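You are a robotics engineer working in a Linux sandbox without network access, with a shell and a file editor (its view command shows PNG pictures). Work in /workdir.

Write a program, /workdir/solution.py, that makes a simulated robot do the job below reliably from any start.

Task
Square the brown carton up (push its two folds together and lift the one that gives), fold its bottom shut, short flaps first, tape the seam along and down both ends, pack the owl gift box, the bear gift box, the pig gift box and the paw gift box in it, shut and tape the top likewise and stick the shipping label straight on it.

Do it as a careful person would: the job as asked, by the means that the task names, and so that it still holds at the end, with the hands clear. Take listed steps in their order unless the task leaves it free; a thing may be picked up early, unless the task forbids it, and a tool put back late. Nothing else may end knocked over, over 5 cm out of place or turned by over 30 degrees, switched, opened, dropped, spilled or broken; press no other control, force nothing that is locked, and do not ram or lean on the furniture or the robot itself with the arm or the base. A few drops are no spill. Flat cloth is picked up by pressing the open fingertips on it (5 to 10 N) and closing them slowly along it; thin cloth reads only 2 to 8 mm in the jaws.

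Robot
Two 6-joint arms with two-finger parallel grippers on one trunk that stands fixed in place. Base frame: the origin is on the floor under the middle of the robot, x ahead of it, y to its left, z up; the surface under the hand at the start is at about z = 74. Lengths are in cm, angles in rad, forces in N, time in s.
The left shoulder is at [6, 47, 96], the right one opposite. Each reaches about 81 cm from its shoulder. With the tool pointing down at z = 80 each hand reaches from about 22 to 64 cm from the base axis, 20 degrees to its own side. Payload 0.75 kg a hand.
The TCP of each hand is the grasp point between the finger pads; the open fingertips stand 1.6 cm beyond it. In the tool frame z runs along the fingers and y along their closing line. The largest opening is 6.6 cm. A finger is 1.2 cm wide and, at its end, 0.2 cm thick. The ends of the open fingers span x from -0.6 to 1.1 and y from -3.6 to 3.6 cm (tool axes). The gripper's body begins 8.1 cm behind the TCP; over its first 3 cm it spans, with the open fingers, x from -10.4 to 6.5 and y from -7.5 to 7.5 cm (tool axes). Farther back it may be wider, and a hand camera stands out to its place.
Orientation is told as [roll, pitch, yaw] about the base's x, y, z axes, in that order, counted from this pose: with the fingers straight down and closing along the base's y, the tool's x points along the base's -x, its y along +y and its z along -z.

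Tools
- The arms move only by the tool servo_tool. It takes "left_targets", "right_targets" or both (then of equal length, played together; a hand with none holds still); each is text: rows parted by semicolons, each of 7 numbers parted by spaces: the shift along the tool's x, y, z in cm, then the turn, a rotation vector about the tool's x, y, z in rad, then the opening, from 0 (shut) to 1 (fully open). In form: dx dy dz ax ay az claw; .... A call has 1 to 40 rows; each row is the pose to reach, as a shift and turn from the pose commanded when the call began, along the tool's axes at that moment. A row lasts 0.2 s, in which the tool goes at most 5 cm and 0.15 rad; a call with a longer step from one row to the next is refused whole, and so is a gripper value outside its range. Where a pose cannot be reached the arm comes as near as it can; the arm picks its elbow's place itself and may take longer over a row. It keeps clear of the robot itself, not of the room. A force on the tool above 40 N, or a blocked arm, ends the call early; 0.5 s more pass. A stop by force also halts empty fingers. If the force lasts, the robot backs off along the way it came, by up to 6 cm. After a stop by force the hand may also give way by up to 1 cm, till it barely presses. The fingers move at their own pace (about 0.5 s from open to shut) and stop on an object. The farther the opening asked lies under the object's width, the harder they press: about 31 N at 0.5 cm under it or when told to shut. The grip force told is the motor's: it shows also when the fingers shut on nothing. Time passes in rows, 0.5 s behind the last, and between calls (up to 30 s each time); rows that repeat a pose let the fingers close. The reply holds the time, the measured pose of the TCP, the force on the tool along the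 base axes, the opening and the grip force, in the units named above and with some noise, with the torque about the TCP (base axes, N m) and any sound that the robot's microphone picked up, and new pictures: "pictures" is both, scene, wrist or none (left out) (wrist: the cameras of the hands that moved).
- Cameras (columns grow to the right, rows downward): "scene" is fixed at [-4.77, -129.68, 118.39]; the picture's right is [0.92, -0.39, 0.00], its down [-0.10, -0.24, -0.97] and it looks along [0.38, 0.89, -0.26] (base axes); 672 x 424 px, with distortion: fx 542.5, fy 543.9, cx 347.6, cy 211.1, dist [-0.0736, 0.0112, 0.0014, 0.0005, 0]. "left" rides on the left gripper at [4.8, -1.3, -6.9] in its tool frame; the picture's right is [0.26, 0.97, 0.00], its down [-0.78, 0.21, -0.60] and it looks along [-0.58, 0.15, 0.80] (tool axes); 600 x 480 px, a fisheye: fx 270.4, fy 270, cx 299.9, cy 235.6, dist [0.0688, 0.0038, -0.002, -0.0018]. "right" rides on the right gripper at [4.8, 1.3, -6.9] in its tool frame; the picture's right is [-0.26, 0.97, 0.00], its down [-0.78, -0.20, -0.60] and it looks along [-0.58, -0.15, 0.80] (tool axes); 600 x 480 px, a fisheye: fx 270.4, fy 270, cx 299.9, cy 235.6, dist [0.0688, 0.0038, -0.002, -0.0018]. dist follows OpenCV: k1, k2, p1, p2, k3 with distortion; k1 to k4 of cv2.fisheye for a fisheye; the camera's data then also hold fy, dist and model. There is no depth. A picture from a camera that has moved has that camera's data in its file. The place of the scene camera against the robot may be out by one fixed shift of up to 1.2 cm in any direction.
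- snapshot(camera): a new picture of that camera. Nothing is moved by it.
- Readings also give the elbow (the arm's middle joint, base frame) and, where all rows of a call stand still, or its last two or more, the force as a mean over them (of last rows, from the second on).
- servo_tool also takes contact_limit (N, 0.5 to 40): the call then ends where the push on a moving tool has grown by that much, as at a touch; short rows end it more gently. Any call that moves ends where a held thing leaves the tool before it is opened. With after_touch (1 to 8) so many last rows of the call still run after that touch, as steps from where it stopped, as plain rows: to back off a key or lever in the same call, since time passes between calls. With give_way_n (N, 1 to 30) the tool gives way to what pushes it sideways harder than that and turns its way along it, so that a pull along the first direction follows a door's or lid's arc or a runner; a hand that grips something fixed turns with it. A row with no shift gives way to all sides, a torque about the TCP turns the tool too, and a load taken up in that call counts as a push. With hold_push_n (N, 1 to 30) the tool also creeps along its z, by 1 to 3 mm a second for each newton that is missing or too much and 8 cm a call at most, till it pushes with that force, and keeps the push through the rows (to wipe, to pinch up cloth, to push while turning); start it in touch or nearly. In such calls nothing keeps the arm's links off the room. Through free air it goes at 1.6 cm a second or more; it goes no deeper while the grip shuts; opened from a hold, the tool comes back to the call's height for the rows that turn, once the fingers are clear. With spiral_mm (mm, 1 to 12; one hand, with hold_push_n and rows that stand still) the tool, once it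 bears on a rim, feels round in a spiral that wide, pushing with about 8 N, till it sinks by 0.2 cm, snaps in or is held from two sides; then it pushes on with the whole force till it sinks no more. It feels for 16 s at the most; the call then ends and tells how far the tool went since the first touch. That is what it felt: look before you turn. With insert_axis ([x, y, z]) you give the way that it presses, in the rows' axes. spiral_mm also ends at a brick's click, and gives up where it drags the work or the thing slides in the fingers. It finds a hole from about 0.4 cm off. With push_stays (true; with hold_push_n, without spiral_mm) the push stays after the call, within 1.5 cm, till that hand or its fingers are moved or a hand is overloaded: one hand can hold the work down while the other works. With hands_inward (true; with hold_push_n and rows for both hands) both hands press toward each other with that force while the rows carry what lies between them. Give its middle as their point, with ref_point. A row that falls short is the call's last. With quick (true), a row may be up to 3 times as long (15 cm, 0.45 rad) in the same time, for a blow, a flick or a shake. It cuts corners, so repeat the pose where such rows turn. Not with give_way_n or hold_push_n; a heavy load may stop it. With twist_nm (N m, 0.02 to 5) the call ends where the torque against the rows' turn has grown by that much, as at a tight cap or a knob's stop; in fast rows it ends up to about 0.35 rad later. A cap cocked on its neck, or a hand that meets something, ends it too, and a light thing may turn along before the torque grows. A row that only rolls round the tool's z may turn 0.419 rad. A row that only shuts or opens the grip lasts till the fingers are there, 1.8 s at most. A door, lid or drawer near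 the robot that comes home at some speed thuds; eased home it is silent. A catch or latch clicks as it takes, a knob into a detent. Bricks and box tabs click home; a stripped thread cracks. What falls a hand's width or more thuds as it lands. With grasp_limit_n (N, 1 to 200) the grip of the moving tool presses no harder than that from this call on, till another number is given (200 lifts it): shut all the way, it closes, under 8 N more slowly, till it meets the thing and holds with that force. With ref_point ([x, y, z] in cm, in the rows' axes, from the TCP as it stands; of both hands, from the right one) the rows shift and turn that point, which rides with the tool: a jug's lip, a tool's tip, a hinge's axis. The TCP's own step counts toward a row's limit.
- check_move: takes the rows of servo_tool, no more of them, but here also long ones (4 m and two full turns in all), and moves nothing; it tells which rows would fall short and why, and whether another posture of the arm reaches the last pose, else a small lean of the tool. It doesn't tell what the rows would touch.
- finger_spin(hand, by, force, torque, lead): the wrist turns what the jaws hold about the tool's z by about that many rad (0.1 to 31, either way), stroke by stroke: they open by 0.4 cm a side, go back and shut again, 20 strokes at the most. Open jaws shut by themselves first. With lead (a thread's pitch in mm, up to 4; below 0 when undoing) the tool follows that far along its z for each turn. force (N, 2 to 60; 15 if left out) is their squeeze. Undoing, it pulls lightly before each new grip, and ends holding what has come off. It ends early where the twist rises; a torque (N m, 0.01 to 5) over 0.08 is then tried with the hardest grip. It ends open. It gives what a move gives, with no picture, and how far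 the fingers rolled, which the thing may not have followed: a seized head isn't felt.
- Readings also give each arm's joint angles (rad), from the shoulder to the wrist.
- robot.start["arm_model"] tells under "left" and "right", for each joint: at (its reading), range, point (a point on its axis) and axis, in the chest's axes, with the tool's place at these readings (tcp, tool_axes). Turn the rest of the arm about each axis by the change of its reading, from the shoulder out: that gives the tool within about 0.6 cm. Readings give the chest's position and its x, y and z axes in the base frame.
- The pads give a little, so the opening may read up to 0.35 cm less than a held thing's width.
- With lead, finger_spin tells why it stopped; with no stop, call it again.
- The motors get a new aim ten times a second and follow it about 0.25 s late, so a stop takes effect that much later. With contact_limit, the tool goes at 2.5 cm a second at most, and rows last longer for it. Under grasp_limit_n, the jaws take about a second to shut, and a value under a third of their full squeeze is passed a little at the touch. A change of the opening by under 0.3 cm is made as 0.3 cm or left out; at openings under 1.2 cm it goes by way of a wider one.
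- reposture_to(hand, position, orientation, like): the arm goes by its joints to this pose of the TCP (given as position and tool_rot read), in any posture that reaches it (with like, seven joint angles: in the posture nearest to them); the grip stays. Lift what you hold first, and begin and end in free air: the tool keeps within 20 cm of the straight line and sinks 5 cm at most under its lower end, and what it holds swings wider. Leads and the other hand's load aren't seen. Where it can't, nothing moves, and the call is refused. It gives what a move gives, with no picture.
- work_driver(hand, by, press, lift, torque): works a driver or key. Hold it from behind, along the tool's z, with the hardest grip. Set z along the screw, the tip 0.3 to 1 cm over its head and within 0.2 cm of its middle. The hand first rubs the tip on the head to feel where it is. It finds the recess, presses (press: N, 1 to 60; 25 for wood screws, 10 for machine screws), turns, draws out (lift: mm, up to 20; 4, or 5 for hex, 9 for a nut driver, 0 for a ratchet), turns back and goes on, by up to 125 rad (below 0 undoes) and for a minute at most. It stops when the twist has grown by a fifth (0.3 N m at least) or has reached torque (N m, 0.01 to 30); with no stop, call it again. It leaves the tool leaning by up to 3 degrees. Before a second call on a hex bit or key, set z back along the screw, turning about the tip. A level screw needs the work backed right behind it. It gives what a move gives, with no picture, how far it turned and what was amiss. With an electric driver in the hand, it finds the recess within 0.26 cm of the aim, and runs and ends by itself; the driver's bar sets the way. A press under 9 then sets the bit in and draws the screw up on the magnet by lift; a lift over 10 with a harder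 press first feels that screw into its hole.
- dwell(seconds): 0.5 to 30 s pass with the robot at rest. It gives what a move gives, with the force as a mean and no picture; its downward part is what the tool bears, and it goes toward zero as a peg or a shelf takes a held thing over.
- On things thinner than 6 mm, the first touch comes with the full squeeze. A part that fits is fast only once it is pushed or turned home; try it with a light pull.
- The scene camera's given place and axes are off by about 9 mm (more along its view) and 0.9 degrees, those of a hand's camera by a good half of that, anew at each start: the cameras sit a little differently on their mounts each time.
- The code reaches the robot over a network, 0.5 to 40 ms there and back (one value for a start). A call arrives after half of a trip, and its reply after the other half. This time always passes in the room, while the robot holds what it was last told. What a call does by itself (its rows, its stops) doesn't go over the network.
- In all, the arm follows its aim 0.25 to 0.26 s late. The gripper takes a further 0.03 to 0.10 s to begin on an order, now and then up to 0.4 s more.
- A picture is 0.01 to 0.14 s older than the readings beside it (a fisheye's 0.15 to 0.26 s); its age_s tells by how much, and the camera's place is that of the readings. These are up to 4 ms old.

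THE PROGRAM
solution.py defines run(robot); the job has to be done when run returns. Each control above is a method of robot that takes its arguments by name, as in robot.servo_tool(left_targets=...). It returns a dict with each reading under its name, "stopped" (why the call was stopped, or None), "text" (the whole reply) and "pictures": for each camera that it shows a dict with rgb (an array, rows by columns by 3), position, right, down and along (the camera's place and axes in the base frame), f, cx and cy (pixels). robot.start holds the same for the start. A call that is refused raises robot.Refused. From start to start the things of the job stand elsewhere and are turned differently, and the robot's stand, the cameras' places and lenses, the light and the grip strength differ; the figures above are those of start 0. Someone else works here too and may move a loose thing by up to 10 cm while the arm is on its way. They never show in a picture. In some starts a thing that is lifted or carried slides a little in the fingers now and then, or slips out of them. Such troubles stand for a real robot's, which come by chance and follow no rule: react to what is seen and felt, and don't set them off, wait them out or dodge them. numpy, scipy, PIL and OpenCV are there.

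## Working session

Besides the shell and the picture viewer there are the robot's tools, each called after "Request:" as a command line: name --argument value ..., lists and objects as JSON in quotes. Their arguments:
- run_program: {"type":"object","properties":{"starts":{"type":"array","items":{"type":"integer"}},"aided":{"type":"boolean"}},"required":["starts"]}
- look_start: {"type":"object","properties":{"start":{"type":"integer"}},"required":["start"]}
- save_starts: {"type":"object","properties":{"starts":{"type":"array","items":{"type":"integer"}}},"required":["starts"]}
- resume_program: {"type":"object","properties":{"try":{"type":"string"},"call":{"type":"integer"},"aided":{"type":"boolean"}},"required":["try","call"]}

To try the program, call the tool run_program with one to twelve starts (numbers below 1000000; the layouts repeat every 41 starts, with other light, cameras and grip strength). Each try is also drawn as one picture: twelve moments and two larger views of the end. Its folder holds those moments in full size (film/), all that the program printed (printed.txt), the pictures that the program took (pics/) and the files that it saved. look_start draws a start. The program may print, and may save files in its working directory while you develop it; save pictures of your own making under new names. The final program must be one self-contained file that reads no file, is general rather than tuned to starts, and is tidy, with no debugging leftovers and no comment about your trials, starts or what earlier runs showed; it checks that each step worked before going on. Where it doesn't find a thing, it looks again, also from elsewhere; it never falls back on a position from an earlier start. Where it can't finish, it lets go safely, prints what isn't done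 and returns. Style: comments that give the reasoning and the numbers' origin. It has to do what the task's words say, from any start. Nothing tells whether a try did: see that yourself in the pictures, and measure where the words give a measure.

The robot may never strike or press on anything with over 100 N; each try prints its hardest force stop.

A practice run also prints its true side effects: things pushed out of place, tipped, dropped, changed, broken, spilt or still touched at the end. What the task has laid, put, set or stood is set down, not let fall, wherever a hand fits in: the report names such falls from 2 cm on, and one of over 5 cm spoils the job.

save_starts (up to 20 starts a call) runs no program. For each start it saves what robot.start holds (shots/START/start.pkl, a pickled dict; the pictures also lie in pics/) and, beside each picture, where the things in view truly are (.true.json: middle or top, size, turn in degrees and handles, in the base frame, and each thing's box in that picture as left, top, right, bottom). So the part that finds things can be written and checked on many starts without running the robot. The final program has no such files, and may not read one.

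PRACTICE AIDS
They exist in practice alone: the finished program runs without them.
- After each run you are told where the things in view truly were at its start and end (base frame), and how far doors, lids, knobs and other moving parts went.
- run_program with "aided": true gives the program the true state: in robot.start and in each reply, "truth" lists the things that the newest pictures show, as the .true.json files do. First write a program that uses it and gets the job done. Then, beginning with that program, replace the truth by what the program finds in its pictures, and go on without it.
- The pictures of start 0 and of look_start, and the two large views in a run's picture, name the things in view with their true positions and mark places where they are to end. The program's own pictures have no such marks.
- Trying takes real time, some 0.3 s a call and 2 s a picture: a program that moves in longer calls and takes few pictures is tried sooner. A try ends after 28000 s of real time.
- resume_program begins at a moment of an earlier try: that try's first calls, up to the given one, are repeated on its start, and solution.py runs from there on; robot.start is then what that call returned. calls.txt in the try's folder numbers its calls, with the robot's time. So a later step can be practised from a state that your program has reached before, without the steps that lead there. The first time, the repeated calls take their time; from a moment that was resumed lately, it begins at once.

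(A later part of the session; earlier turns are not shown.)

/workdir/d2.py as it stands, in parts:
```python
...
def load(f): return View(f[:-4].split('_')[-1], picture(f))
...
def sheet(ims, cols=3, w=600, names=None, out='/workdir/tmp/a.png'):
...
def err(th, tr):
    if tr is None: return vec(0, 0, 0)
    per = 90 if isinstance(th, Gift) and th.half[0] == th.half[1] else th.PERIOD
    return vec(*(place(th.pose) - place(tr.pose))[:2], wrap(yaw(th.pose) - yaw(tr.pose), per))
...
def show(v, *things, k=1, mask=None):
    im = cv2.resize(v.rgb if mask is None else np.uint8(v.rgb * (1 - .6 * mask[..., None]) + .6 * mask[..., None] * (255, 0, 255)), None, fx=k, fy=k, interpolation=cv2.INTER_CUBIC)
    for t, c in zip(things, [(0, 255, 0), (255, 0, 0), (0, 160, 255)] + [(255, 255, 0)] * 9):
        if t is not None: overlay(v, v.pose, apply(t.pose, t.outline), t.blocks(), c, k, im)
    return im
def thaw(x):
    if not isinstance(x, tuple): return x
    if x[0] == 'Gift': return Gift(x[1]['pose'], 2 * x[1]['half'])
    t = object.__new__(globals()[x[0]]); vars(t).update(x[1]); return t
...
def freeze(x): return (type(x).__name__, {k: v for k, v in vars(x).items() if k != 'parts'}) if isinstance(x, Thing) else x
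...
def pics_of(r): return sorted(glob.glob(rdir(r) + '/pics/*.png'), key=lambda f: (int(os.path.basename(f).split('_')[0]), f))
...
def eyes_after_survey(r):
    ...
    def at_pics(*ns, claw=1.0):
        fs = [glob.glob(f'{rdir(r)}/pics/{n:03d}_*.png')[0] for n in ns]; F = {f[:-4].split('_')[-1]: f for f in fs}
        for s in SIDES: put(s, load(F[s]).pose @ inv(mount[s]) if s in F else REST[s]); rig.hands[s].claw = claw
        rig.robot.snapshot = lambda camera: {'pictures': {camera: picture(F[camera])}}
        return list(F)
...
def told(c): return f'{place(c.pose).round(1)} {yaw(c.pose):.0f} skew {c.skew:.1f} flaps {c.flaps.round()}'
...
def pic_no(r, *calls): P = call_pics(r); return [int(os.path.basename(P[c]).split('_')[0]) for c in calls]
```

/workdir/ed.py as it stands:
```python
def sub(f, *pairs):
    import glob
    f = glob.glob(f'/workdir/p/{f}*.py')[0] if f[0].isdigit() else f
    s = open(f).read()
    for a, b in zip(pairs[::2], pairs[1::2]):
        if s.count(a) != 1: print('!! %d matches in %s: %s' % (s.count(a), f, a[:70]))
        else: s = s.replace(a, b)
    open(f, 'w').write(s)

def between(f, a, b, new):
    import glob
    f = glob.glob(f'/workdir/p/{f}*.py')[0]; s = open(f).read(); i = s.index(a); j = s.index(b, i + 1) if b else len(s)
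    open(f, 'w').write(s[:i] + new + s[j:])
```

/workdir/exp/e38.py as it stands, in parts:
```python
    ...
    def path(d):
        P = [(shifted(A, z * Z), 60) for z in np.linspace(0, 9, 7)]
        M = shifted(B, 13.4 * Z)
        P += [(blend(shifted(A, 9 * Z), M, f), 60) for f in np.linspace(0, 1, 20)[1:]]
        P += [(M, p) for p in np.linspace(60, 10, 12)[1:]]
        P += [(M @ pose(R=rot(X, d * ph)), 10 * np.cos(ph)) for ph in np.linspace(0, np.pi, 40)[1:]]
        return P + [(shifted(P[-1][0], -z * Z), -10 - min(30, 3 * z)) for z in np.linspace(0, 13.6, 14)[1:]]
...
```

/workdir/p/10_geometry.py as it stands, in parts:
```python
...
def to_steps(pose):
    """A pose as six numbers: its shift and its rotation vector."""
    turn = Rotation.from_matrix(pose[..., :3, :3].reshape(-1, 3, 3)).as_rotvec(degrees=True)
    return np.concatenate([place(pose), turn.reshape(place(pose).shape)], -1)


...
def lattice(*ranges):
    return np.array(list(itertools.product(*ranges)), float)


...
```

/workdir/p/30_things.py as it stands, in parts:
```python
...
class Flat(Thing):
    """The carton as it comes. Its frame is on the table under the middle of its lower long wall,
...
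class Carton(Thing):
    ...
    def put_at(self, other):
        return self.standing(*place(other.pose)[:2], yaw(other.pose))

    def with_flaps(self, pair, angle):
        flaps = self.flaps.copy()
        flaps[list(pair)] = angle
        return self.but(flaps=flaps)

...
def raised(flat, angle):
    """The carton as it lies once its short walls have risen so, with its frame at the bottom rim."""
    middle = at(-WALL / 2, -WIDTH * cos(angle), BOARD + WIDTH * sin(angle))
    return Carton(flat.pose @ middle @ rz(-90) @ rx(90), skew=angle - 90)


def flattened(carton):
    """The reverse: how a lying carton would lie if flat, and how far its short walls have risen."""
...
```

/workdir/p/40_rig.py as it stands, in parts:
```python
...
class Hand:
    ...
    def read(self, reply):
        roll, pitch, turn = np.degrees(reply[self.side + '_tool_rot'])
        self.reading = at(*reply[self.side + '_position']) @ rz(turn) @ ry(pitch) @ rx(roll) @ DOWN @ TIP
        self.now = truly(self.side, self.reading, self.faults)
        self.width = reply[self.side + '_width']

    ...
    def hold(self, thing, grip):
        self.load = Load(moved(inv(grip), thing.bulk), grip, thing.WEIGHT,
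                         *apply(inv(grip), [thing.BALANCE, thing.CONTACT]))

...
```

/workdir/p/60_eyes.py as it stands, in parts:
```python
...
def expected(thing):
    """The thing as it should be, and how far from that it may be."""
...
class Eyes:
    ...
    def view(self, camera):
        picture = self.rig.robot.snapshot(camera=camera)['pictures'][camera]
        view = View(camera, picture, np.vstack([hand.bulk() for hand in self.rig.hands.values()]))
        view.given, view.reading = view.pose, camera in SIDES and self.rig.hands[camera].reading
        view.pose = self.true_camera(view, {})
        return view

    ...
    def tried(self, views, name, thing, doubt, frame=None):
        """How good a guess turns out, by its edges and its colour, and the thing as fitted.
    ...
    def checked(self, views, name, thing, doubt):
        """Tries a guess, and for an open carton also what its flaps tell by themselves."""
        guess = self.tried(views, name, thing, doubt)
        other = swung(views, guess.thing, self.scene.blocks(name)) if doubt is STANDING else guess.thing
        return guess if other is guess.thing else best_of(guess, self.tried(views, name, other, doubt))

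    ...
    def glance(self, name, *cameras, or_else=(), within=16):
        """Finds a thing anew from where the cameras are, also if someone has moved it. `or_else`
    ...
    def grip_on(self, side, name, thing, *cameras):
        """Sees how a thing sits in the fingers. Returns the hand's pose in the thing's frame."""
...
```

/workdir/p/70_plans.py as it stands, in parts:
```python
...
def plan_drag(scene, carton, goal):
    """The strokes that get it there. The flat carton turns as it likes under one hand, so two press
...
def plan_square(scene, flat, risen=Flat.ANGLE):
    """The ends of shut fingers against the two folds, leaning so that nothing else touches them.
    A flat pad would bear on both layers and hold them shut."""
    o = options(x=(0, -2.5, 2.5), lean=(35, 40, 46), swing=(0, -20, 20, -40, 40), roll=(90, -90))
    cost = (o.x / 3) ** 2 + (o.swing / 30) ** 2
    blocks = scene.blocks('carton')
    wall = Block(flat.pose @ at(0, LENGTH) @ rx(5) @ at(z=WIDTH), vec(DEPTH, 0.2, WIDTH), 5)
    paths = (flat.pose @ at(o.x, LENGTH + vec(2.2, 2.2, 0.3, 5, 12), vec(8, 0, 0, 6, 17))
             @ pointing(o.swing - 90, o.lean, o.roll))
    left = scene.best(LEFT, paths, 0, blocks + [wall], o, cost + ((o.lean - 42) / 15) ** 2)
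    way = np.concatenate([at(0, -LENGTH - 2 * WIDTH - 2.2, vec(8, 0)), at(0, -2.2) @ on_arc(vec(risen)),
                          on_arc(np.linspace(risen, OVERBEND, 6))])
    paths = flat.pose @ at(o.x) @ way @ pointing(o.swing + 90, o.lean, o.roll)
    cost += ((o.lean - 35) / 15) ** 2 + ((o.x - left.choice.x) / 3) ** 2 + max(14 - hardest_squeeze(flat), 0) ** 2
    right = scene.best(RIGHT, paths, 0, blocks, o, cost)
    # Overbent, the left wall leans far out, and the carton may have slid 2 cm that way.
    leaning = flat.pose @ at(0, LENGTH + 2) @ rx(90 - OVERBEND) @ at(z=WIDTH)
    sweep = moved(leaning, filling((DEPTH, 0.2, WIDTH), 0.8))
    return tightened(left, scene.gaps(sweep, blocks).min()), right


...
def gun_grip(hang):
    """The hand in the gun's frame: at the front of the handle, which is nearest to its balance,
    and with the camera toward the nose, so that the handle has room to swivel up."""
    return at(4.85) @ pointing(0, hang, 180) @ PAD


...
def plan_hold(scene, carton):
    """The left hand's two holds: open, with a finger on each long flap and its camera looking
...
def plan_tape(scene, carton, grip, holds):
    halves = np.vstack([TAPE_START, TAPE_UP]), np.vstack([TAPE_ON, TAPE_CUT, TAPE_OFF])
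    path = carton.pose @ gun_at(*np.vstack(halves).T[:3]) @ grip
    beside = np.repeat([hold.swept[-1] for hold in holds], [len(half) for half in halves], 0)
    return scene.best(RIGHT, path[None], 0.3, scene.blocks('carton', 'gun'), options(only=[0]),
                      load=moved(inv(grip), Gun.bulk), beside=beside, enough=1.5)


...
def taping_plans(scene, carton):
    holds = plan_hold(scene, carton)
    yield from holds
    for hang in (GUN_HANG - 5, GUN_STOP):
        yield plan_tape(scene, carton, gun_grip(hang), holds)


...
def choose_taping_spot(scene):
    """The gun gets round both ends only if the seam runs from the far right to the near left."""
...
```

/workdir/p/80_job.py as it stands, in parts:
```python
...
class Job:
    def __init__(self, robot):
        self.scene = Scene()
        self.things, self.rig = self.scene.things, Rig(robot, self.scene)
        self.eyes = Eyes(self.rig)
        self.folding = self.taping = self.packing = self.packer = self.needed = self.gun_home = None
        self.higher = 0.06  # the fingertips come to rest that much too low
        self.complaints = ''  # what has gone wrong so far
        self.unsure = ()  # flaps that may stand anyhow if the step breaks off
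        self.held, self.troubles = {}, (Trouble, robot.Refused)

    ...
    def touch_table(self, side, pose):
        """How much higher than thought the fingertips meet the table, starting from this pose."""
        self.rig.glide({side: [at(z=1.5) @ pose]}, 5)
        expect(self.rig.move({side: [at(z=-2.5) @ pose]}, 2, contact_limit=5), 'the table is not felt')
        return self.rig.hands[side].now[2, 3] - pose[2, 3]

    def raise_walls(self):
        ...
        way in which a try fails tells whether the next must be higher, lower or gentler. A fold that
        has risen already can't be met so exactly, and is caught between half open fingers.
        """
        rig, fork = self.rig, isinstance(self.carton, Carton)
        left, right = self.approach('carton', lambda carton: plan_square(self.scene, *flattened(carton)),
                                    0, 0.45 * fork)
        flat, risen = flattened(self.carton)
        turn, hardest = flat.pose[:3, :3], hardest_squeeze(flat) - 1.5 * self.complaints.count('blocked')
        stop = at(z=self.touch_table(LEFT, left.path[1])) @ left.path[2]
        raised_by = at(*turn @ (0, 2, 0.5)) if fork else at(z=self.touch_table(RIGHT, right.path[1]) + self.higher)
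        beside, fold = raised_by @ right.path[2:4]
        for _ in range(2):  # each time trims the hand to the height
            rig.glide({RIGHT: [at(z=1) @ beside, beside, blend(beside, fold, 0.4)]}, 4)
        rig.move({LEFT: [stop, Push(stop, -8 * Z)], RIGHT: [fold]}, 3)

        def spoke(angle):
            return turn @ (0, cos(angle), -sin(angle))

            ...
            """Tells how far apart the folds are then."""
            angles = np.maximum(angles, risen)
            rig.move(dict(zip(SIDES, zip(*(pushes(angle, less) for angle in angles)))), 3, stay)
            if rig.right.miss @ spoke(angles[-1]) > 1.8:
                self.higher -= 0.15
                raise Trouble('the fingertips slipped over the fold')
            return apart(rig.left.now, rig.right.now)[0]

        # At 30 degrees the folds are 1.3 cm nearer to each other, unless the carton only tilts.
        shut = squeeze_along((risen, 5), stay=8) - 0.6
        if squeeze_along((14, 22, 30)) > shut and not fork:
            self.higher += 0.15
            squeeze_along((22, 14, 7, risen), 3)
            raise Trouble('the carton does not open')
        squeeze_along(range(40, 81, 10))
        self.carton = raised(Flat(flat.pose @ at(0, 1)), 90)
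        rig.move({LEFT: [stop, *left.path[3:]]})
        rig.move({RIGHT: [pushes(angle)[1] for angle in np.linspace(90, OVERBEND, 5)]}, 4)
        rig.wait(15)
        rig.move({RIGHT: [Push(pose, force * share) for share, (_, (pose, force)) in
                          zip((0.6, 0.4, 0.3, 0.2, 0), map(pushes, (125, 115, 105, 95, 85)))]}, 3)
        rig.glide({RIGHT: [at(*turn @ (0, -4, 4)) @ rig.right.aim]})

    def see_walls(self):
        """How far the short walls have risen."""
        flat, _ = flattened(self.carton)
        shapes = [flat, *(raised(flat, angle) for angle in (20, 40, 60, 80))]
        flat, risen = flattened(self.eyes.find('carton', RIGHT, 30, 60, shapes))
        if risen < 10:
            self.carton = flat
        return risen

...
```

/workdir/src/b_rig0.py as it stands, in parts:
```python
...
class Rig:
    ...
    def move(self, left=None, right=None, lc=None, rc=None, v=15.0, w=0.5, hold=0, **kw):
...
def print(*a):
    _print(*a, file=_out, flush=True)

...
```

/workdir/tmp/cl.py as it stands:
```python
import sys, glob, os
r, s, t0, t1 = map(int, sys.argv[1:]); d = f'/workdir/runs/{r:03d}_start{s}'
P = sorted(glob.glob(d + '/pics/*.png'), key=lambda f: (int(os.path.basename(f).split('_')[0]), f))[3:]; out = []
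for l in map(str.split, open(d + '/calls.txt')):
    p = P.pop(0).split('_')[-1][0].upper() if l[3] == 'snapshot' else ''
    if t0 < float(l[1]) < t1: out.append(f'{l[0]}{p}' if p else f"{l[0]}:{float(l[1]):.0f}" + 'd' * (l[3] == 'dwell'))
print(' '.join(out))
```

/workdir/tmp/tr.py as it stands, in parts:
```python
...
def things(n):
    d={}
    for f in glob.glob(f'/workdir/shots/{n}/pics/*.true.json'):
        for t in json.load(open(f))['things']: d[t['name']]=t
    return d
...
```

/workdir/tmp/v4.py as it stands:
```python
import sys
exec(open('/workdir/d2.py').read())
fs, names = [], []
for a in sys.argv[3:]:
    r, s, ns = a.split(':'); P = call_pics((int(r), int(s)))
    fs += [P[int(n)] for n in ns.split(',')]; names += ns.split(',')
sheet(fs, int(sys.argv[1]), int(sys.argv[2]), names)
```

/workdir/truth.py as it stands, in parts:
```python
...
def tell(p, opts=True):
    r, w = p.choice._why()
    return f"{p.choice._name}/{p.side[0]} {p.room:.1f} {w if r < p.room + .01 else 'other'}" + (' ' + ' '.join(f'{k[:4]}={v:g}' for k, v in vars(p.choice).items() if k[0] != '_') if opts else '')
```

Request:
resume_program --try "128_start215" --call 160 --aided true

```text
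start 215: the program crashed; ended at 319 s after 3 calls; force stops 0; side effects: pk carton right is still touched; pk carton back is still touched; pk carton left is still touched; picture: runs/130_start215/film.png
truly, at the start (base frame, cm): brown carton middle [41.5, -13.0, 74.2], turned -90.0 degrees; owl gift box middle [29.3, 5.0, 76.1], turned 2.0 degrees; brown carton inside top [37.0, -13.0, 82.3], turned -90.0 degrees; bear gift box middle [32.2, 15.9, 75.6], turned 68.0 degrees; pig gift box middle [30.9, 27.3, 75.7], turned 110.0 degrees; paw gift box middle [41.6, 4.5, 75.4], turned -83.0 degrees; shipping label middle [53.5, 11.5, 81.5], turned -90.0 degrees; brown carton back bottom flap middle [32.4, -29.0, 75.1], turned to 0.0 degrees (shut 90.0, open 0.0); brown carton back wall middle [41.5, -29.0, 75.1], turned to 178.0 degrees (shut 90.0, open 0.0); brown carton front bottom flap middle [32.4, -13.0, 74.2], turned to 0.0 degrees (shut 90.0, open 0.0); brown carton left bottom flap middle [32.8, -10.0, 74.8], turned to 0.0 degrees (shut 90.0, open 0.0); brown carton left wall middle [41.5, -10.0, 74.8], turned to 2.0 degrees (shut 90.0, open 0.0); brown carton right bottom flap middle [32.7, -32.0, 74.5], turned to -0.0 degrees (shut 90.0, open 0.0); brown carton right wall middle [41.5, -32.0, 74.5], turned to 2.0 degrees (shut 90.0, open 0.0); brown carton back top flap middle [50.6, -29.0, 75.1], turned to 0.0 degrees (shut 90.0, open 0.0); brown carton front top flap middle [50.6, -13.0, 74.2], turned to 0.0 degrees (shut 90.0, open 0.0)
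truly, at the end (base frame, cm): brown carton middle [36.5, -15.1, 74.3], turned -93.0 degrees; owl gift box middle [47.1, 29.9, 76.1], turned 19.0 degrees; brown carton inside top [31.9, -14.9, 82.4], turned -93.0 degrees; bear gift box middle [42.3, 39.7, 75.6], turned -41.0 degrees; paw gift box middle [60.1, 37.6, 75.4], turned -90.0 degrees; brown carton left wall middle [36.9, -5.3, 82.5], turned to 80.2 degrees (shut 90.0, open 0.0); brown carton right wall middle [35.7, -27.7, 82.3], turned to 80.2 degrees (shut 90.0, open 0.0); brown carton left bottom flap middle [28.2, -4.9, 82.4], turned to 0.0 degrees (shut 90.0, open 0.0); brown carton right bottom flap middle [26.9, -27.2, 82.1], turned to -0.0 degrees (shut 90.0, open 0.0); brown carton back wall middle [36.1, -17.9, 90.4], turned to 99.8 degrees (shut 90.0, open 0.0); brown carton left top flap middle [45.6, -5.8, 82.6], turned to 0.0 degrees (shut 90.0, open 0.0); brown carton back bottom flap middle [27.0, -17.4, 90.3], turned to 0.0 degrees (shut 90.0, open 0.0); brown carton front bottom flap middle [27.3, -14.6, 74.2], turned to 0.6 degrees (shut 90.0, open 0.0); brown carton right top flap middle [44.4, -28.2, 82.3], turned to -0.0 degrees (shut 90.0, open 0.0); brown carton back top flap middle [45.2, -18.4, 90.5], turned to 0.0 degrees (shut 90.0, open 0.0); brown carton front top flap middle [45.6, -15.6, 74.4], turned to 0.0 degrees (shut 90.0, open 0.0)
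truly, parts that move: brown carton back bottom flap turns from 90 (shut) to 0 (open) degrees: 0 at the start, 0 to 0 on the way, 0 at the end; brown carton back wall turns from 90 (shut) to 0 (open) degrees: 178 at the start, 99.8 to 178 on the way, 99.8 at the end; brown carton front bottom flap turns from 90 (shut) to 0 (open) degrees: 0 at the start, 0 to 0.6 on the way, 0.6 at the end; brown carton left bottom flap turns from 90 (shut) to 0 (open) degrees: 0 at the start, 0 to 0 on the way, 0 at the end; brown carton left wall turns from 90 (shut) to 0 (open) degrees: 2 at the start, 2 to 80.2 on the way, 80.2 at the end; brown carton right bottom flap turns from 90 (shut) to 0 (open) degrees: -0 at the start, -0 to -0 on the way, -0 at the end; brown carton right wall turns from 90 (shut) to 0 (open) degrees: 2 at the start, 2 to 80.2 on the way, 80.2 at the end; brown carton back top flap turns from 90 (shut) to 0 (open) degrees: 0 at the start, 0 to 0 on the way, 0 at the end
Traceback (most recent call last):
  File "solution.py", line 10, in run
    raise SystemError('peek')
SystemError: peek
```

Request:
resume_program --try "128_start215" --call 161 --aided true

```text
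start 215: the program crashed; ended at 323 s after 3 calls; force stops 0; side effects: pk carton back is still touched; pk carton left is still touched; pk carton does not stay where it was left; picture: runs/131_start215/film.png
truly, at the start (base frame, cm): brown carton middle [41.5, -13.0, 74.2], turned -90.0 degrees; owl gift box middle [29.3, 5.0, 76.1], turned 2.0 degrees; brown carton inside top [37.0, -13.0, 82.3], turned -90.0 degrees; bear gift box middle [32.2, 15.9, 75.6], turned 68.0 degrees; pig gift box middle [30.9, 27.3, 75.7], turned 110.0 degrees; paw gift box middle [41.6, 4.5, 75.4], turned -83.0 degrees; shipping label middle [53.5, 11.5, 81.5], turned -90.0 degrees; brown carton back bottom flap middle [32.4, -29.0, 75.1], turned to 0.0 degrees (shut 90.0, open 0.0); brown carton back wall middle [41.5, -29.0, 75.1], turned to 178.0 degrees (shut 90.0, open 0.0); brown carton front bottom flap middle [32.4, -13.0, 74.2], turned to 0.0 degrees (shut 90.0, open 0.0); brown carton left bottom flap middle [32.8, -10.0, 74.8], turned to 0.0 degrees (shut 90.0, open 0.0); brown carton left wall middle [41.5, -10.0, 74.8], turned to 2.0 degrees (shut 90.0, open 0.0); brown carton right bottom flap middle [32.7, -32.0, 74.5], turned to -0.0 degrees (shut 90.0, open 0.0); brown carton right wall middle [41.5, -32.0, 74.5], turned to 2.0 degrees (shut 90.0, open 0.0); brown carton back top flap middle [50.6, -29.0, 75.1], turned to 0.0 degrees (shut 90.0, open 0.0); brown carton front top flap middle [50.6, -13.0, 74.2], turned to 0.0 degrees (shut 90.0, open 0.0)
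truly, at the end (base frame, cm): brown carton middle [36.4, -2.9, 87.2], turned -93.0 degrees; owl gift box middle [47.1, 29.9, 76.1], turned 19.0 degrees; brown carton inside top [31.9, -5.1, 95.1], turned -93.0 degrees; bear gift box middle [42.3, 39.7, 75.6], turned -41.0 degrees; pig gift box middle [30.9, 27.3, 75.7], turned 110.0 degrees; shipping label middle [53.5, 11.5, 81.5], turned -90.0 degrees; brown carton left wall middle [36.6, 0.1, 93.6], turned to 38.0 degrees (shut 90.0, open 0.0); brown carton right wall middle [35.5, -21.0, 86.8], turned to 38.0 degrees (shut 90.0, open 0.0); brown carton left bottom flap middle [27.9, 0.6, 93.7], turned to 0.0 degrees (shut 90.0, open 0.0); brown carton right bottom flap middle [26.7, -20.5, 86.9], turned to -0.0 degrees (shut 90.0, open 0.0); brown carton back wall middle [35.7, -17.9, 93.2], turned to 142.0 degrees (shut 90.0, open 0.0); brown carton back bottom flap middle [26.6, -17.5, 93.4], turned to 0.0 degrees (shut 90.0, open 0.0); brown carton front bottom flap middle [27.3, -2.5, 87.3], turned to 0.6 degrees (shut 90.0, open 0.0); brown carton left top flap middle [45.4, -0.3, 93.5], turned to 0.0 degrees (shut 90.0, open 0.0); brown carton right top flap middle [44.2, -21.4, 86.7], turned to -0.0 degrees (shut 90.0, open 0.0); brown carton back top flap middle [44.8, -18.4, 93.1], turned to 0.0 degrees (shut 90.0, open 0.0)
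truly, parts that move: brown carton back bottom flap turns from 90 (shut) to 0 (open) degrees: 0 at the start, 0 to 0 on the way, 0 at the end; brown carton back wall turns from 90 (shut) to 0 (open) degrees: 178 at the start, 99.8 to 178 on the way, 142 at the end; brown carton front bottom flap turns from 90 (shut) to 0 (open) degrees: 0 at the start, 0 to 0.6 on the way, 0.6 at the end; brown carton left bottom flap turns from 90 (shut) to 0 (open) degrees: 0 at the start, 0 to 0 on the way, 0 at the end; brown carton left wall turns from 90 (shut) to 0 (open) degrees: 2 at the start, 2 to 80.2 on the way, 38 at the end; brown carton right bottom flap turns from 90 (shut) to 0 (open) degrees: -0 at the start, -0 to -0 on the way, -0 at the end; brown carton right wall turns from 90 (shut) to 0 (open) degrees: 2 at the start, 2 to 80.2 on the way, 38 at the end; brown carton back top flap turns from 90 (shut) to 0 (open) degrees: 0 at the start, 0 to 0 on the way, 0 at the end
Traceback (most recent call last):
  File "solution.py", line 10, in run
    raise SystemError('peek')
SystemError: peek
```

```bash
cd /workdir && export OMP_NUM_THREADS=1 OPENBLAS_NUM_THREADS=1; cat runs/13[01]_start215/out.txt; python3 - <<'EOF'
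exec(open('/workdir/d2.py').read())
sheet(pics_of((130,215))[-3:] + pics_of((131,215))[-3:], 3, 500)
EOF
```

```text
left [34.94, -2.59, 75.21] [-0.686, -0.028, 0.06] [-1.4, 9.3, 14.2] 0.0
right [33.24, -29.82, 91.54] [0.616, 0.017, -0.351] [-0.1, -4.3, 8.2] 0.0
{'centre': [35.7, -27.7, 82.3], 'pivot': [35.8, -26.1, 74.4], 'axis': [-1.0, 0.06, -0.01], 'now': 80.2}
{'centre': [36.9, -5.3, 82.5], 'pivot': [36.7, -6.9, 90.3], 'axis': [-1.0, 0.06, -0.01], 'now': 80.2}
left [34.51, 8.69, 92.08] [-0.698, -0.018, 0.06] [2.4, -1.7, -1.8] 0.0
right [32.88, -29.34, 91.33] [0.611, 0.023, -0.332] [-0.6, -0.7, 1.0] 0.0
{'centre': [35.5, -21.0, 86.8], 'pivot': [35.8, -13.5, 84.1], 'axis': [-1.0, 0.05, 0.01], 'now': 38.0}
{'centre': [36.6, 0.1, 93.6], 'pivot': [36.3, -7.4, 96.3], 'axis': [-1.0, 0.05, 0.01], 'now': 38.0}
```

```bash
cd /workdir && export OMP_NUM_THREADS=1 OPENBLAS_NUM_THREADS=1; cat > tmp/e.py <<'EOF'
from ed import *
sub('70', "LENGTH + vec(2.2, 2.2, 0.3, 5, 12), vec(8, 0, 0, 6, 17))", "LENGTH + vec(2.2, 2.2, 0.3, 3, 5, 12), vec(8, 0, 0, 0.1, 6, 17))")
sub('80', "        stop = at(z=self.touch_table(LEFT, left.path[1])) @ left.path[2]\n", "        stop, clear = at(z=self.touch_table(LEFT, left.path[1])) @ left.path[2:4]\n",
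"        rig.move({LEFT: [stop, *left.path[3:]]})\n", "        rig.move({LEFT: [stop, clear, *left.path[4:]]})  # level at first, or the fold goes up with it\n")
EOF
PYTHONPATH=. python3 tmp/e.py; python3 tmp/cl.py 128 215 470 720; python3 - <<'EOF'
exec(open('/workdir/d2.py').read())
r=(128,215); E=eyes_after_survey(r)
F=Flat(at(31.7,4.2,74)@rz(-33)@at(4.5)); ims=[]
for calls in [(204,205),(208,209),(237,238),(248,249),(252,253),(256,257)]:
    cams=E.at_pics(*pic_no(r,*calls)); V=[E.view(c) for c in cams]
    g=E.checked(V,'carton',*expected(F)); g2=E.checked(V,'carton',*expected(raised(F,20)))
    print(calls, '%.2f %.2f'%(g.merit,g2.merit), err(g.thing,F), flattened(g2.thing)[1]); ims+=[show(V[0],g.thing,F)[::-1,::-1]]
sheet(ims,3,500)
EOF
```

```text
196:477 197:478d 198L 199R 200S 201:487 202:490 203:491d 204L 205S 206:497 207:498d 208L 209S 210:505 211:506d 212L 213S 214:513 215:514d 216L 217S 218:522d 219:528 220:530 221:531d 222R 223S 224:557 225:558d 226R 227S 228:591 229:594 230:595d 231L 232R 233S 234:600 235:602 236:603d 237L 238S 239:609 240:612 241:614d 242L 243R 244S 245:619 246:620 247:621d 248L 249S 250:624 251:625d 252L 253S 254:629 255:630d 256L 257S 258:634 259:635d 260L 261S 262:642 263:646 264:647d 265L 266R 267S 268:652 269:654 270:655d 271L 272S 273:657 274:658d 275L 276S 277:663 278:664d 279L 280S 281:667 282:668d 283L 284S 285:676 286:679 287:680d 288L 289R 290S 291:686 292:687 293:688d 294L 295S 296:691 297:692d 298L 299S 300:696 301:697d 302L 303S 304:700 305:702d 306L 307S 308:709 309:712 310:714d 311L 312R 313S 314:719
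(204, 205) 0.47 0.36 [ 0.98  0.71 10.58] 20.0
(208, 209) 0.69 0.40 [-0.11  3.06 13.16] 20.0
(237, 238) 0.50 0.52 [-0.6  -0.89  4.53] 16.636340322079278
(248, 249) 0.47 0.85 [-0.61 -0.79  4.79] 6.062977149746217
(252, 253) 0.66 0.83 [-0.62 -0.29  1.58] 6.434820799955446
(256, 257) 0.63 0.63 [-0.68 -0.24  1.45] -1.4317569175927645
```

```bash
cd /workdir && export OMP_NUM_THREADS=1 OPENBLAS_NUM_THREADS=1; cat > tmp/e.py <<'EOF'
from ed import *
sub('80', "        self.complaints = ''  #", "        self.risings = ()  # how far the walls may have risen\n        self.complaints = ''  #",
"for angle in (20, 40, 60, 80))]\n", "for angle in self.risings)]\n",
"        if risen < 10:", "        if risen < 5:",
"        # At 30 degrees the folds are", "        self.risings = 8, 22, 40, 60, 80\n        # At 30 degrees the folds are")
EOF
PYTHONPATH=. python3 tmp/e.py; python3 tmp/cl.py 128 214 640 1400
```

```text
270:641 271:647 272:651 273:656 274:671d 275:677 276:678 277:685 278:686 279:687d 280R 281S 282:696 283:702 284:704d 285L 286R 287S 288:707 289:709 290:711 291:713 292:714 293:716 294:719 295:723 296:726 297:730 298:732d 299:737 300:742 301:748 302:750 303:751d 304R 305S 306:756 307:763 308:764d 309L 310R 311S 312:766 313:768 314:770 315:772 316:774 317:776 318:778 319:782 320:786 321:791 322:796 323:800 324:816d 325:821 326:822 327:829 328:830 329:831d 330R 331S 332:862 333:863d 334R 335S 336:870 337:872 338:879 339:881 340:883 341:885 342:890 343:891d 344L 345S 346:900 347:906 348:907d 349L 350R 351S 352:914 353:920d 354:924 355:929 356:931 357:932d 358L 359S 360:937 361:940 362:941d 363L 364R 365S 366:948 367:959d 368:963 369:966 370:968 371:969d 372L 373S 374:978 375:983 376:984d 377L 378R 379S 380:990 381:1015d 382:1019 383:1025 384:1027 385:1028d 386L 387S 388:1030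 389:1031d 390L 391S 392:1039 393:1044 394:1045d 395L 396R 397S 398:1052 399:1072d 400:1076 401:1081 402:1083 403:1084d 404L 405S 406:1088 407:1091 408:1092d 409R 410S 411:1098 412:1099d 413R 414S 415:1102 416:1104 417:1106 418:1110 419:1110d 420L 421S 422:1112 423:1116 424:1117 425:1118d 426L 427S 428:1122d 429R 430S 431:1130 432:1131d 433R 434S 435:1135 436:1142 437:1147 438:1148d 439L 440:1152 441:1156 442:1158 443:1162 444:1162 445:1171 446:1175 447:1177d 448:1180 449:1189 450:1192 451:1193 452:1194d 453R 454S 455:1202 456:1206 457:1207 458:1210 459:1216 460:1218 461:1219 462:1220d 463L 464S 465:1251 466:1252d 467L 468S 469:1265 470:1267 471:1268d 472R 473S 474:1277d 475:1280 476:1284 477:1285d 478L 479S 480:1296 481:1298 482:1299d 483R 484S 485:1308d 486:1312 487:1314d 488R 489S 490:1319 491:1320d 492R 493S 494:1323 495:1324 496:1326 497:1330 498:1332d 499L 500S 501:1338 502:1342 503:1343 504:1344d 505L 506S 507:1349d 508R 509S 510:1357 511:1358d 512R 513S 514:1361 515:1363d 516:1367 517:1370 518:1379 519:1380d 520R 521S 522:1388 523:1390 524:1392 525:1394
```

```bash
cd /workdir && export OMP_NUM_THREADS=1 OPENBLAS_NUM_THREADS=1; python3 tmp/cl.py 128 214 1394 1640; python3 tmp/v4.py 4 400 128:214:426,434,439,454,463,464,473,478,484,500,505,513 && echo ok
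```

```text
525:1394 526:1400 527:1403 528:1404 529:1405d 530L 531S 532:1438 533:1442 534:1443d 535R 536S 537:1452 538:1453 539:1462 540:1463 541:1464d 542R 543S 544:1474 545:1475d 546R 547S 548:1483 549:1484d 550R 551S 552:1488 553:1489 554:1491 555:1495 556:1496d 557L 558S 559:1501 560:1506 561:1506 562:1508d 563L 564S 565:1513d 566R 567S 568:1521 569:1522d 570R 571S 572:1525 573:1532 574:1538 575:1539d 576L 577:1542 578:1546 579:1549 580:1552 581:1553 582:1562 583:1569 584:1571 585:1572 586:1575 587:1579 588:1583 589:1592 590:1594 591:1595d 592R 593S 594:1602 595:1605 596:1607 597:1609 598:1613 599:1614d 600R 601S 602R 603:1622 604:1625 605:1626d 606L 607S 608L 609:1633 610:1639
ok
```

View /workdir/tmp/a.png

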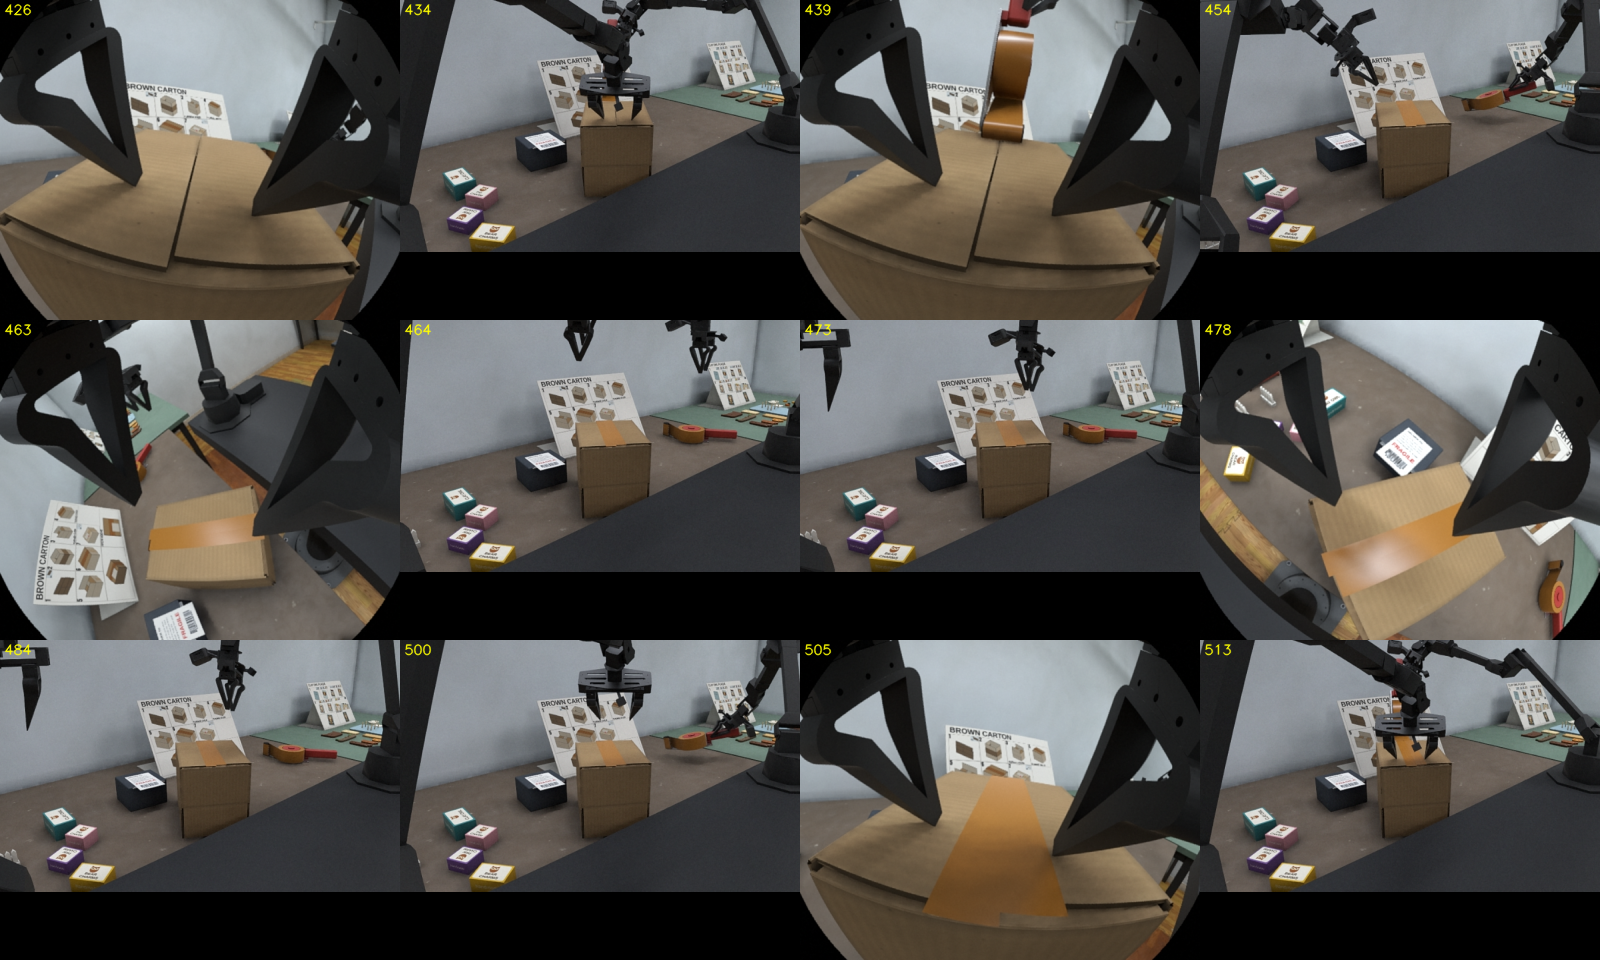

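```bash
cd /workdir && export OMP_NUM_THREADS=1 OPENBLAS_NUM_THREADS=1; sed -n 1,75p p/20_arm.py; python3 - <<'EOF'
exec(open('/workdir/d2.py').read())
r=(128,214); E=eyes_after_survey(r); sc=E.scene
for g in GIFT_SIZES: del sc.things[g]
taping,plans=choose_taping_spot(sc); print(told(taping)); print([tell(p,0) for p in plans])
pickle.dump(freeze(taping),open('tmp/t214.pkl','wb'))
sc.things['carton']=taping.with_flaps(range(4),90); out={}
for cc,gc in (((426,427),(433,434)),((505,506),(512,513)),((563,564),(570,571))):
    E.glance('carton',*E.at_pics(*pic_no(r,*cc))); C=sc.things['carton']; print(told(C), [tell(p,0) for p in taping_plans(sc,C)])
    E.at_pics(*pic_no(r,*gc),claw=.3); E.rig.right.hold(Gun,gun_grip(43)); g=E.grip_on(RIGHT,'gun',Gun(None),RIGHT,'scene'); E.rig.right.load=Load()
    print(to_steps(inv(gun_grip(43))@g), tell(plan_tape(sc,C,g,plan_hold(sc,C))), [tell(p) for p in plan_drag(sc,C,C.put_at(taping))[0]])
    out[cc[0]]=freeze(C),g
pickle.dump(out,open('tmp/c214.pkl','wb')); print(E.rig.right.faults)
EOF
```

```text
# ==== The arms ====================================================================================
# Lengths and ranges are those of robot.start["arm_model"]. Of the seven joints that are read the
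# third never moves and is left out. The wrist is kept bent one way (joint 5 above zero), so that
# each pose has one posture and no move passes the straight wrist, where the joints would jump.

SIDES = LEFT, RIGHT = 'left', 'right'
OTHER = {LEFT: RIGHT, RIGHT: LEFT}
MIRROR = {LEFT: -1, RIGHT: 1}
SHOULDER = {LEFT: vec(6, 47, 96), RIGHT: vec(6, -47, 96)}
UPPER_ARM, CRANK, FOREARM = np.hypot(30, 6), atan2(6, 30), 30.0
REACH = 60.0  # shoulder to wrist; the arm is straight at 60.6
JOINT_LOW, JOINT_HIGH = vec(-175, -104, 11, -175, 6, -175), vec(175, 70, 178, 175, 126, 175)
TIP = at(0.25, 0, 1.6)  # from the TCP to the point between the fingers' ends
WRIST_TO_TIP = ry(90) @ at(z=19.97) @ TIP


def links(side, joints):
    """Poses of the upper arm's crank, the elbow, the wrist and the fingertips."""
    q = np.moveaxis(joints, -1, 0)
    m = MIRROR[side]
    crank = at(*SHOULDER[side]) @ rz(m * q[0]) @ ry(q[1]) @ at(z=30)
    elbow = crank @ at(6) @ ry(q[2] - 90)
    wrist = elbow @ at(FOREARM) @ rx(m * q[3]) @ ry(q[4]) @ rx(m * q[5])
    return crank, elbow, wrist, wrist @ WRIST_TO_TIP


def tip_at(side, joints):
    return links(side, joints)[-1]


def posture(side, tip):
    """The joint angles for a hand's pose, and the distance of its wrist from the shoulder."""
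    wrist = at(*-SHOULDER[side]) @ tip @ inv(WRIST_TO_TIP)
    x, y, z = np.moveaxis(place(wrist), -1, 0)
    span = norm(place(wrist))
    bend = np.degrees(np.arccos(np.clip(
        (span ** 2 - UPPER_ARM ** 2 - FOREARM ** 2) / (2 * UPPER_ARM * FOREARM), -1, 1)))
    waist = atan2(y, x)
    lean = atan2(np.hypot(x, y), z) - atan2(FOREARM * sin(bend), UPPER_ARM + FOREARM * cos(bend))
    w = ry(90 - lean - bend) @ rz(-waist) @ wrist
    m = MIRROR[side]
    return np.stack([m * waist, lean - CRANK, bend + CRANK,
                     m * atan2(w[..., 1, 0], -w[..., 2, 0]),
                     np.degrees(np.arccos(np.clip(w[..., 0, 0], -1, 1))),
                     m * atan2(w[..., 0, 1], w[..., 0, 2])], -1), span


def truly(side, reading, faults):
    """Where a hand is, given the faults of its six joints' zeros and of its foot's place."""
    return at(*faults[6:]) @ tip_at(side, posture(side, reading)[0] + faults[:6])


def joint_room(joints, span):
    """How far a posture is from its limits, with 4 degrees counted like 1 cm of clearance."""
    return np.minimum(np.minimum(joints - JOINT_LOW, JOINT_HIGH - joints).min(-1) / 4, REACH - span)


# Bulk is told by balls: x, y, z, radius and depth, which is how far behind the fingertips the ball
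# lies. What is carried has depth 0, like the fingertips: it may touch what is worked on.

def balls(centres, radius, depth=0.0):
    centres = np.asarray(centres, float)
    ones = np.ones(centres.shape[:-1])
    return np.concatenate([centres, np.stack([ones * radius, ones * depth], -1)], -1)


def moved(pose, bulk):
    return balls(apply(pose, bulk[..., :3]), bulk[..., 3], bulk[..., 4])


def hand_part(*rows):
    rows = np.array(rows, float)
    return balls(rows[:, :3], rows[:, 3], -rows[:, 2])


[ 36.  -10.   92.1] 143 skew 0.0 flaps [0. 0. 0. 0.]
['hold/l 3.4 finger-0x22x8@1', 'hold/l 2.9 finger-0x22x8@1', 'tape/r 1.9 load-bench@23', 'tape/r 1.9 load-bench@23', 'turn_over/r 0.6 q5@7', 'steady/l 3.4 reach@0', 'hold/l 3.4 finger-0x22x8@1', 'hold/l 2.9 finger-0x22x8@1', 'tape/r 2.0 beside@11', 'tape/r 0.6 reach@1', 'bend/l 1.5 reach@0', 'bend/r 1.5 q5@11', 'bend/l 1.7 finger-0x16x8@11', 'bend/r 1.6 other']
[35.8 -9.  92.3] 138 skew 2.7 flaps [90. 90. 90. 91.] ['hold/l 3.4 finger-0x22x8@1', 'hold/l 2.9 finger-0x22x8@1', 'tape/r 2.0 beside@11', 'tape/r -2.4 reach@15']
[ 0.35  0.07 -0.77  0.05 20.11 -0.02] tape/r -3.3 reach@15 only=0 ['stroke/r 2.0 other azim=0 lean=0 roll=0']
[37.  -8.1 92.3] 146 skew 2.2 flaps [90. 90. 89. 90.] ['hold/l 3.4 finger-0x22x8@1', 'hold/l 2.9 finger-0x22x8@1', 'tape/r 2.0 beside@11', 'tape/r -2.5 reach@1']
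[-0.01 -0.03 -0.1  -0.75 14.75  0.92] tape/r -2.0 reach@1 only=0 ['stroke/r 2.0 other azim=0 lean=0 roll=0']
[ 35.8 -10.3  92.3] 143 skew 2.1 flaps [90. 90. 89. 90.] ['hold/l 3.4 finger-0x22x8@1', 'hold/l 2.9 finger-0x22x8@1', 'tape/r 2.0 beside@11', 'tape/r 0.5 reach@1']
[ 0.2   0.07 -0.27 -0.01 17.39 -0.12] tape/r 0.4 reach@1 only=0 ['stroke/r 2.0 other azim=0 lean=0 roll=0']
[-0.77  0.02  0.28  3.15  0.79 -0.27  0.17 -0.27  0.18]
```

```bash
cd /workdir && export OMP_NUM_THREADS=1 OPENBLAS_NUM_THREADS=1; sed -n 1,58p p/60_eyes.py; python3 - <<'EOF'
exec(open('/workdir/d2.py').read())
r=(128,214); E=eyes_after_survey(r); sc=E.scene
for g in GIFT_SIZES: del sc.things[g]
C=thaw(pickle.load(open('tmp/c214.pkl','rb'))[426][0]); ims=[]
for cc in ((463,464),(467,468),(472,473)):
    sc.things['carton']=C; cams=E.at_pics(*pic_no(r,*cc)); V=[E.view(c) for c in cams]
    g=E.checked(V,'carton',*expected(C)); print('%.2f'%g.merit, told(g.thing), ['%.2f'%E.tried([v],'carton',*expected(C)).merit for v in V])
    ok=E.glance('carton',*cams,or_else=[C.with_flaps(LONG,a) for a in lattice(*[(-20,20,55)]*2)] if cc[0]<470 else [],within=26); print(ok,told(sc.things['carton']))
    ims+=[show(v,g.thing,sc.things['carton']) for v in V]
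sheet(ims[::2]+ims[1::2],3,500)
EOF
```

```text
# ---- Finding things

# The bounds of each thing's colour less the table's, measured under many lights.
WHITE = (-0.26, 0.0, 0.3), (0.02, 0.22, 9)
PAINTS = {'carton': ((-0.1, -0.9, -1.5), (0.45, -0.09, 1)), 'gun': ((0.42, -0.2, -2), (9, 0.3, 1)),
          'feeder': WHITE, 'label': WHITE,
          'owl': ((-9, 0.0, -2), (-0.27, 0.22, 1)), 'bear': ((-0.2, -9, -1), (0.16, -0.29, 1)),
          'pig': ((0.05, 0.07, -0.6), (0.36, 0.2, 1)), 'paw': ((-0.08, 0.22, -1.2), (0.3, 9, 1))}

# How far off a thing may be: shifts and turns, and for a carton also its skew and its four flaps.
ON_TABLE = vec(1.2, 1.2, 0.03, 0.1, 0.1, 6)
ASKEW = vec(1.2, 1.2, 1, 2.5, 2.5, 6)  # as it seems before the robot is calibrated
STANDING = vec(1.2, 1.2, 0.15, 0.7, 0.7, 5, 3, 12, 12, 12, 12)
LYING = vec(1.5, 2.5, 0.3, 0.2, 0.2, 6, 8, 3, 3, 3, 3)
IN_HAND = vec(0.4, 0.15, 0.4, 1.5, 7, 1.5)
ROLLING = vec(0.4, 1.0, 0.8, 1.5, 2.5, 2.5)  # the gun, about its roller
# How far off the robot may be: a camera on its mount, each joint's zero and the arm's foot; and
# what the joints' play adds to that in any one picture.
MOUNT = {'scene': vec(0.7, 0.7, 1.1, 0.7, 0.7, 0.7), **dict.fromkeys(SIDES, vec(0.3, 0.3, 0.4, 0.4, 0.4, 0.4))}
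FAULTS = vec(1.2, 1.2, 1.2, 3, 2, 2, 0.6, 0.6, 0.6)
PLAY = {'scene': vec(0.15, 0.15, 0.15, 0.06, 0.06, 0.06), **dict.fromkeys(SIDES, vec(0.15, 0.15, 0.15, 0.3, 0.3, 0.3))}

Guess = namedtuple('Guess', 'merit thing')  # a merit of 1 is what a right guess usually has


def best_of(*guesses):
    return max(guesses, key=lambda guess: guess.merit)


def shown(view, mask, thing, poses, scale=1.0):
    """For each pose, the share of the thing's painted parts that lies on the mask. What can't be
    seen counts a third."""
    points = np.vstack([apply(part.pose, part.half * lattice(
        *(np.linspace(-0.8, 0.8, int(1.2 + np.sqrt(1.5 * h))) for h in part.half))) for part in thing.painted])
    points = points.mean(0) + scale * (points - points.mean(0))
    return view.sample(np.where(view.clear, mask - 1 / 3, 0), view.project(apply(poses, points))).mean(-1) + 1 / 3


def expected(thing):
    """The thing as it should be, and how far from that it may be."""
    if not isinstance(thing, Carton):
        return thing, ON_TABLE if thing.upright else ASKEW
    if not thing.upright:
        return thing, LYING
    thing = thing.put_at(thing)
    if thing.flaps[list(LONG)].min() > 80:
        return thing.with_flaps(SHORT + LONG, 90), np.r_[STANDING[:7], np.ones(4)]
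    return thing, STANDING


def around(thing, distance, angle):
    x, y, _ = thing.middle[:, None] + np.arange(-distance, distance + 1)
    return x, y, np.arange(-angle, angle + 1, 10)


def colour_matches(view, mask, thing, xs, ys, turns):
    """Poses near patches of the thing's colour, and how well each matches: a patch should fill
    the thing's shape, but not the shape enlarged."""
0.86 [37.  -7.8 92.3] 146 skew 2.3 flaps [90. 90. 90. 90.] ['0.81', '0.92']
True [37.  -7.9 92.4] 146 skew 2.5 flaps [90. 89. 90. 90.]
0.81 [37.1 -7.9 92.3] 146 skew 1.3 flaps [90. 90. 90. 90.] ['0.72', '0.91']
True [37.4 -8.1 92.4] 146 skew 2.4 flaps [107.  85.  40.  63.]
0.85 [37.  -8.  92.2] 146 skew 2.1 flaps [90. 90. 90. 90.] ['0.79', '0.90']
True [37.  -8.  92.2] 146 skew 2.1 flaps [90. 90. 90. 90.]
```

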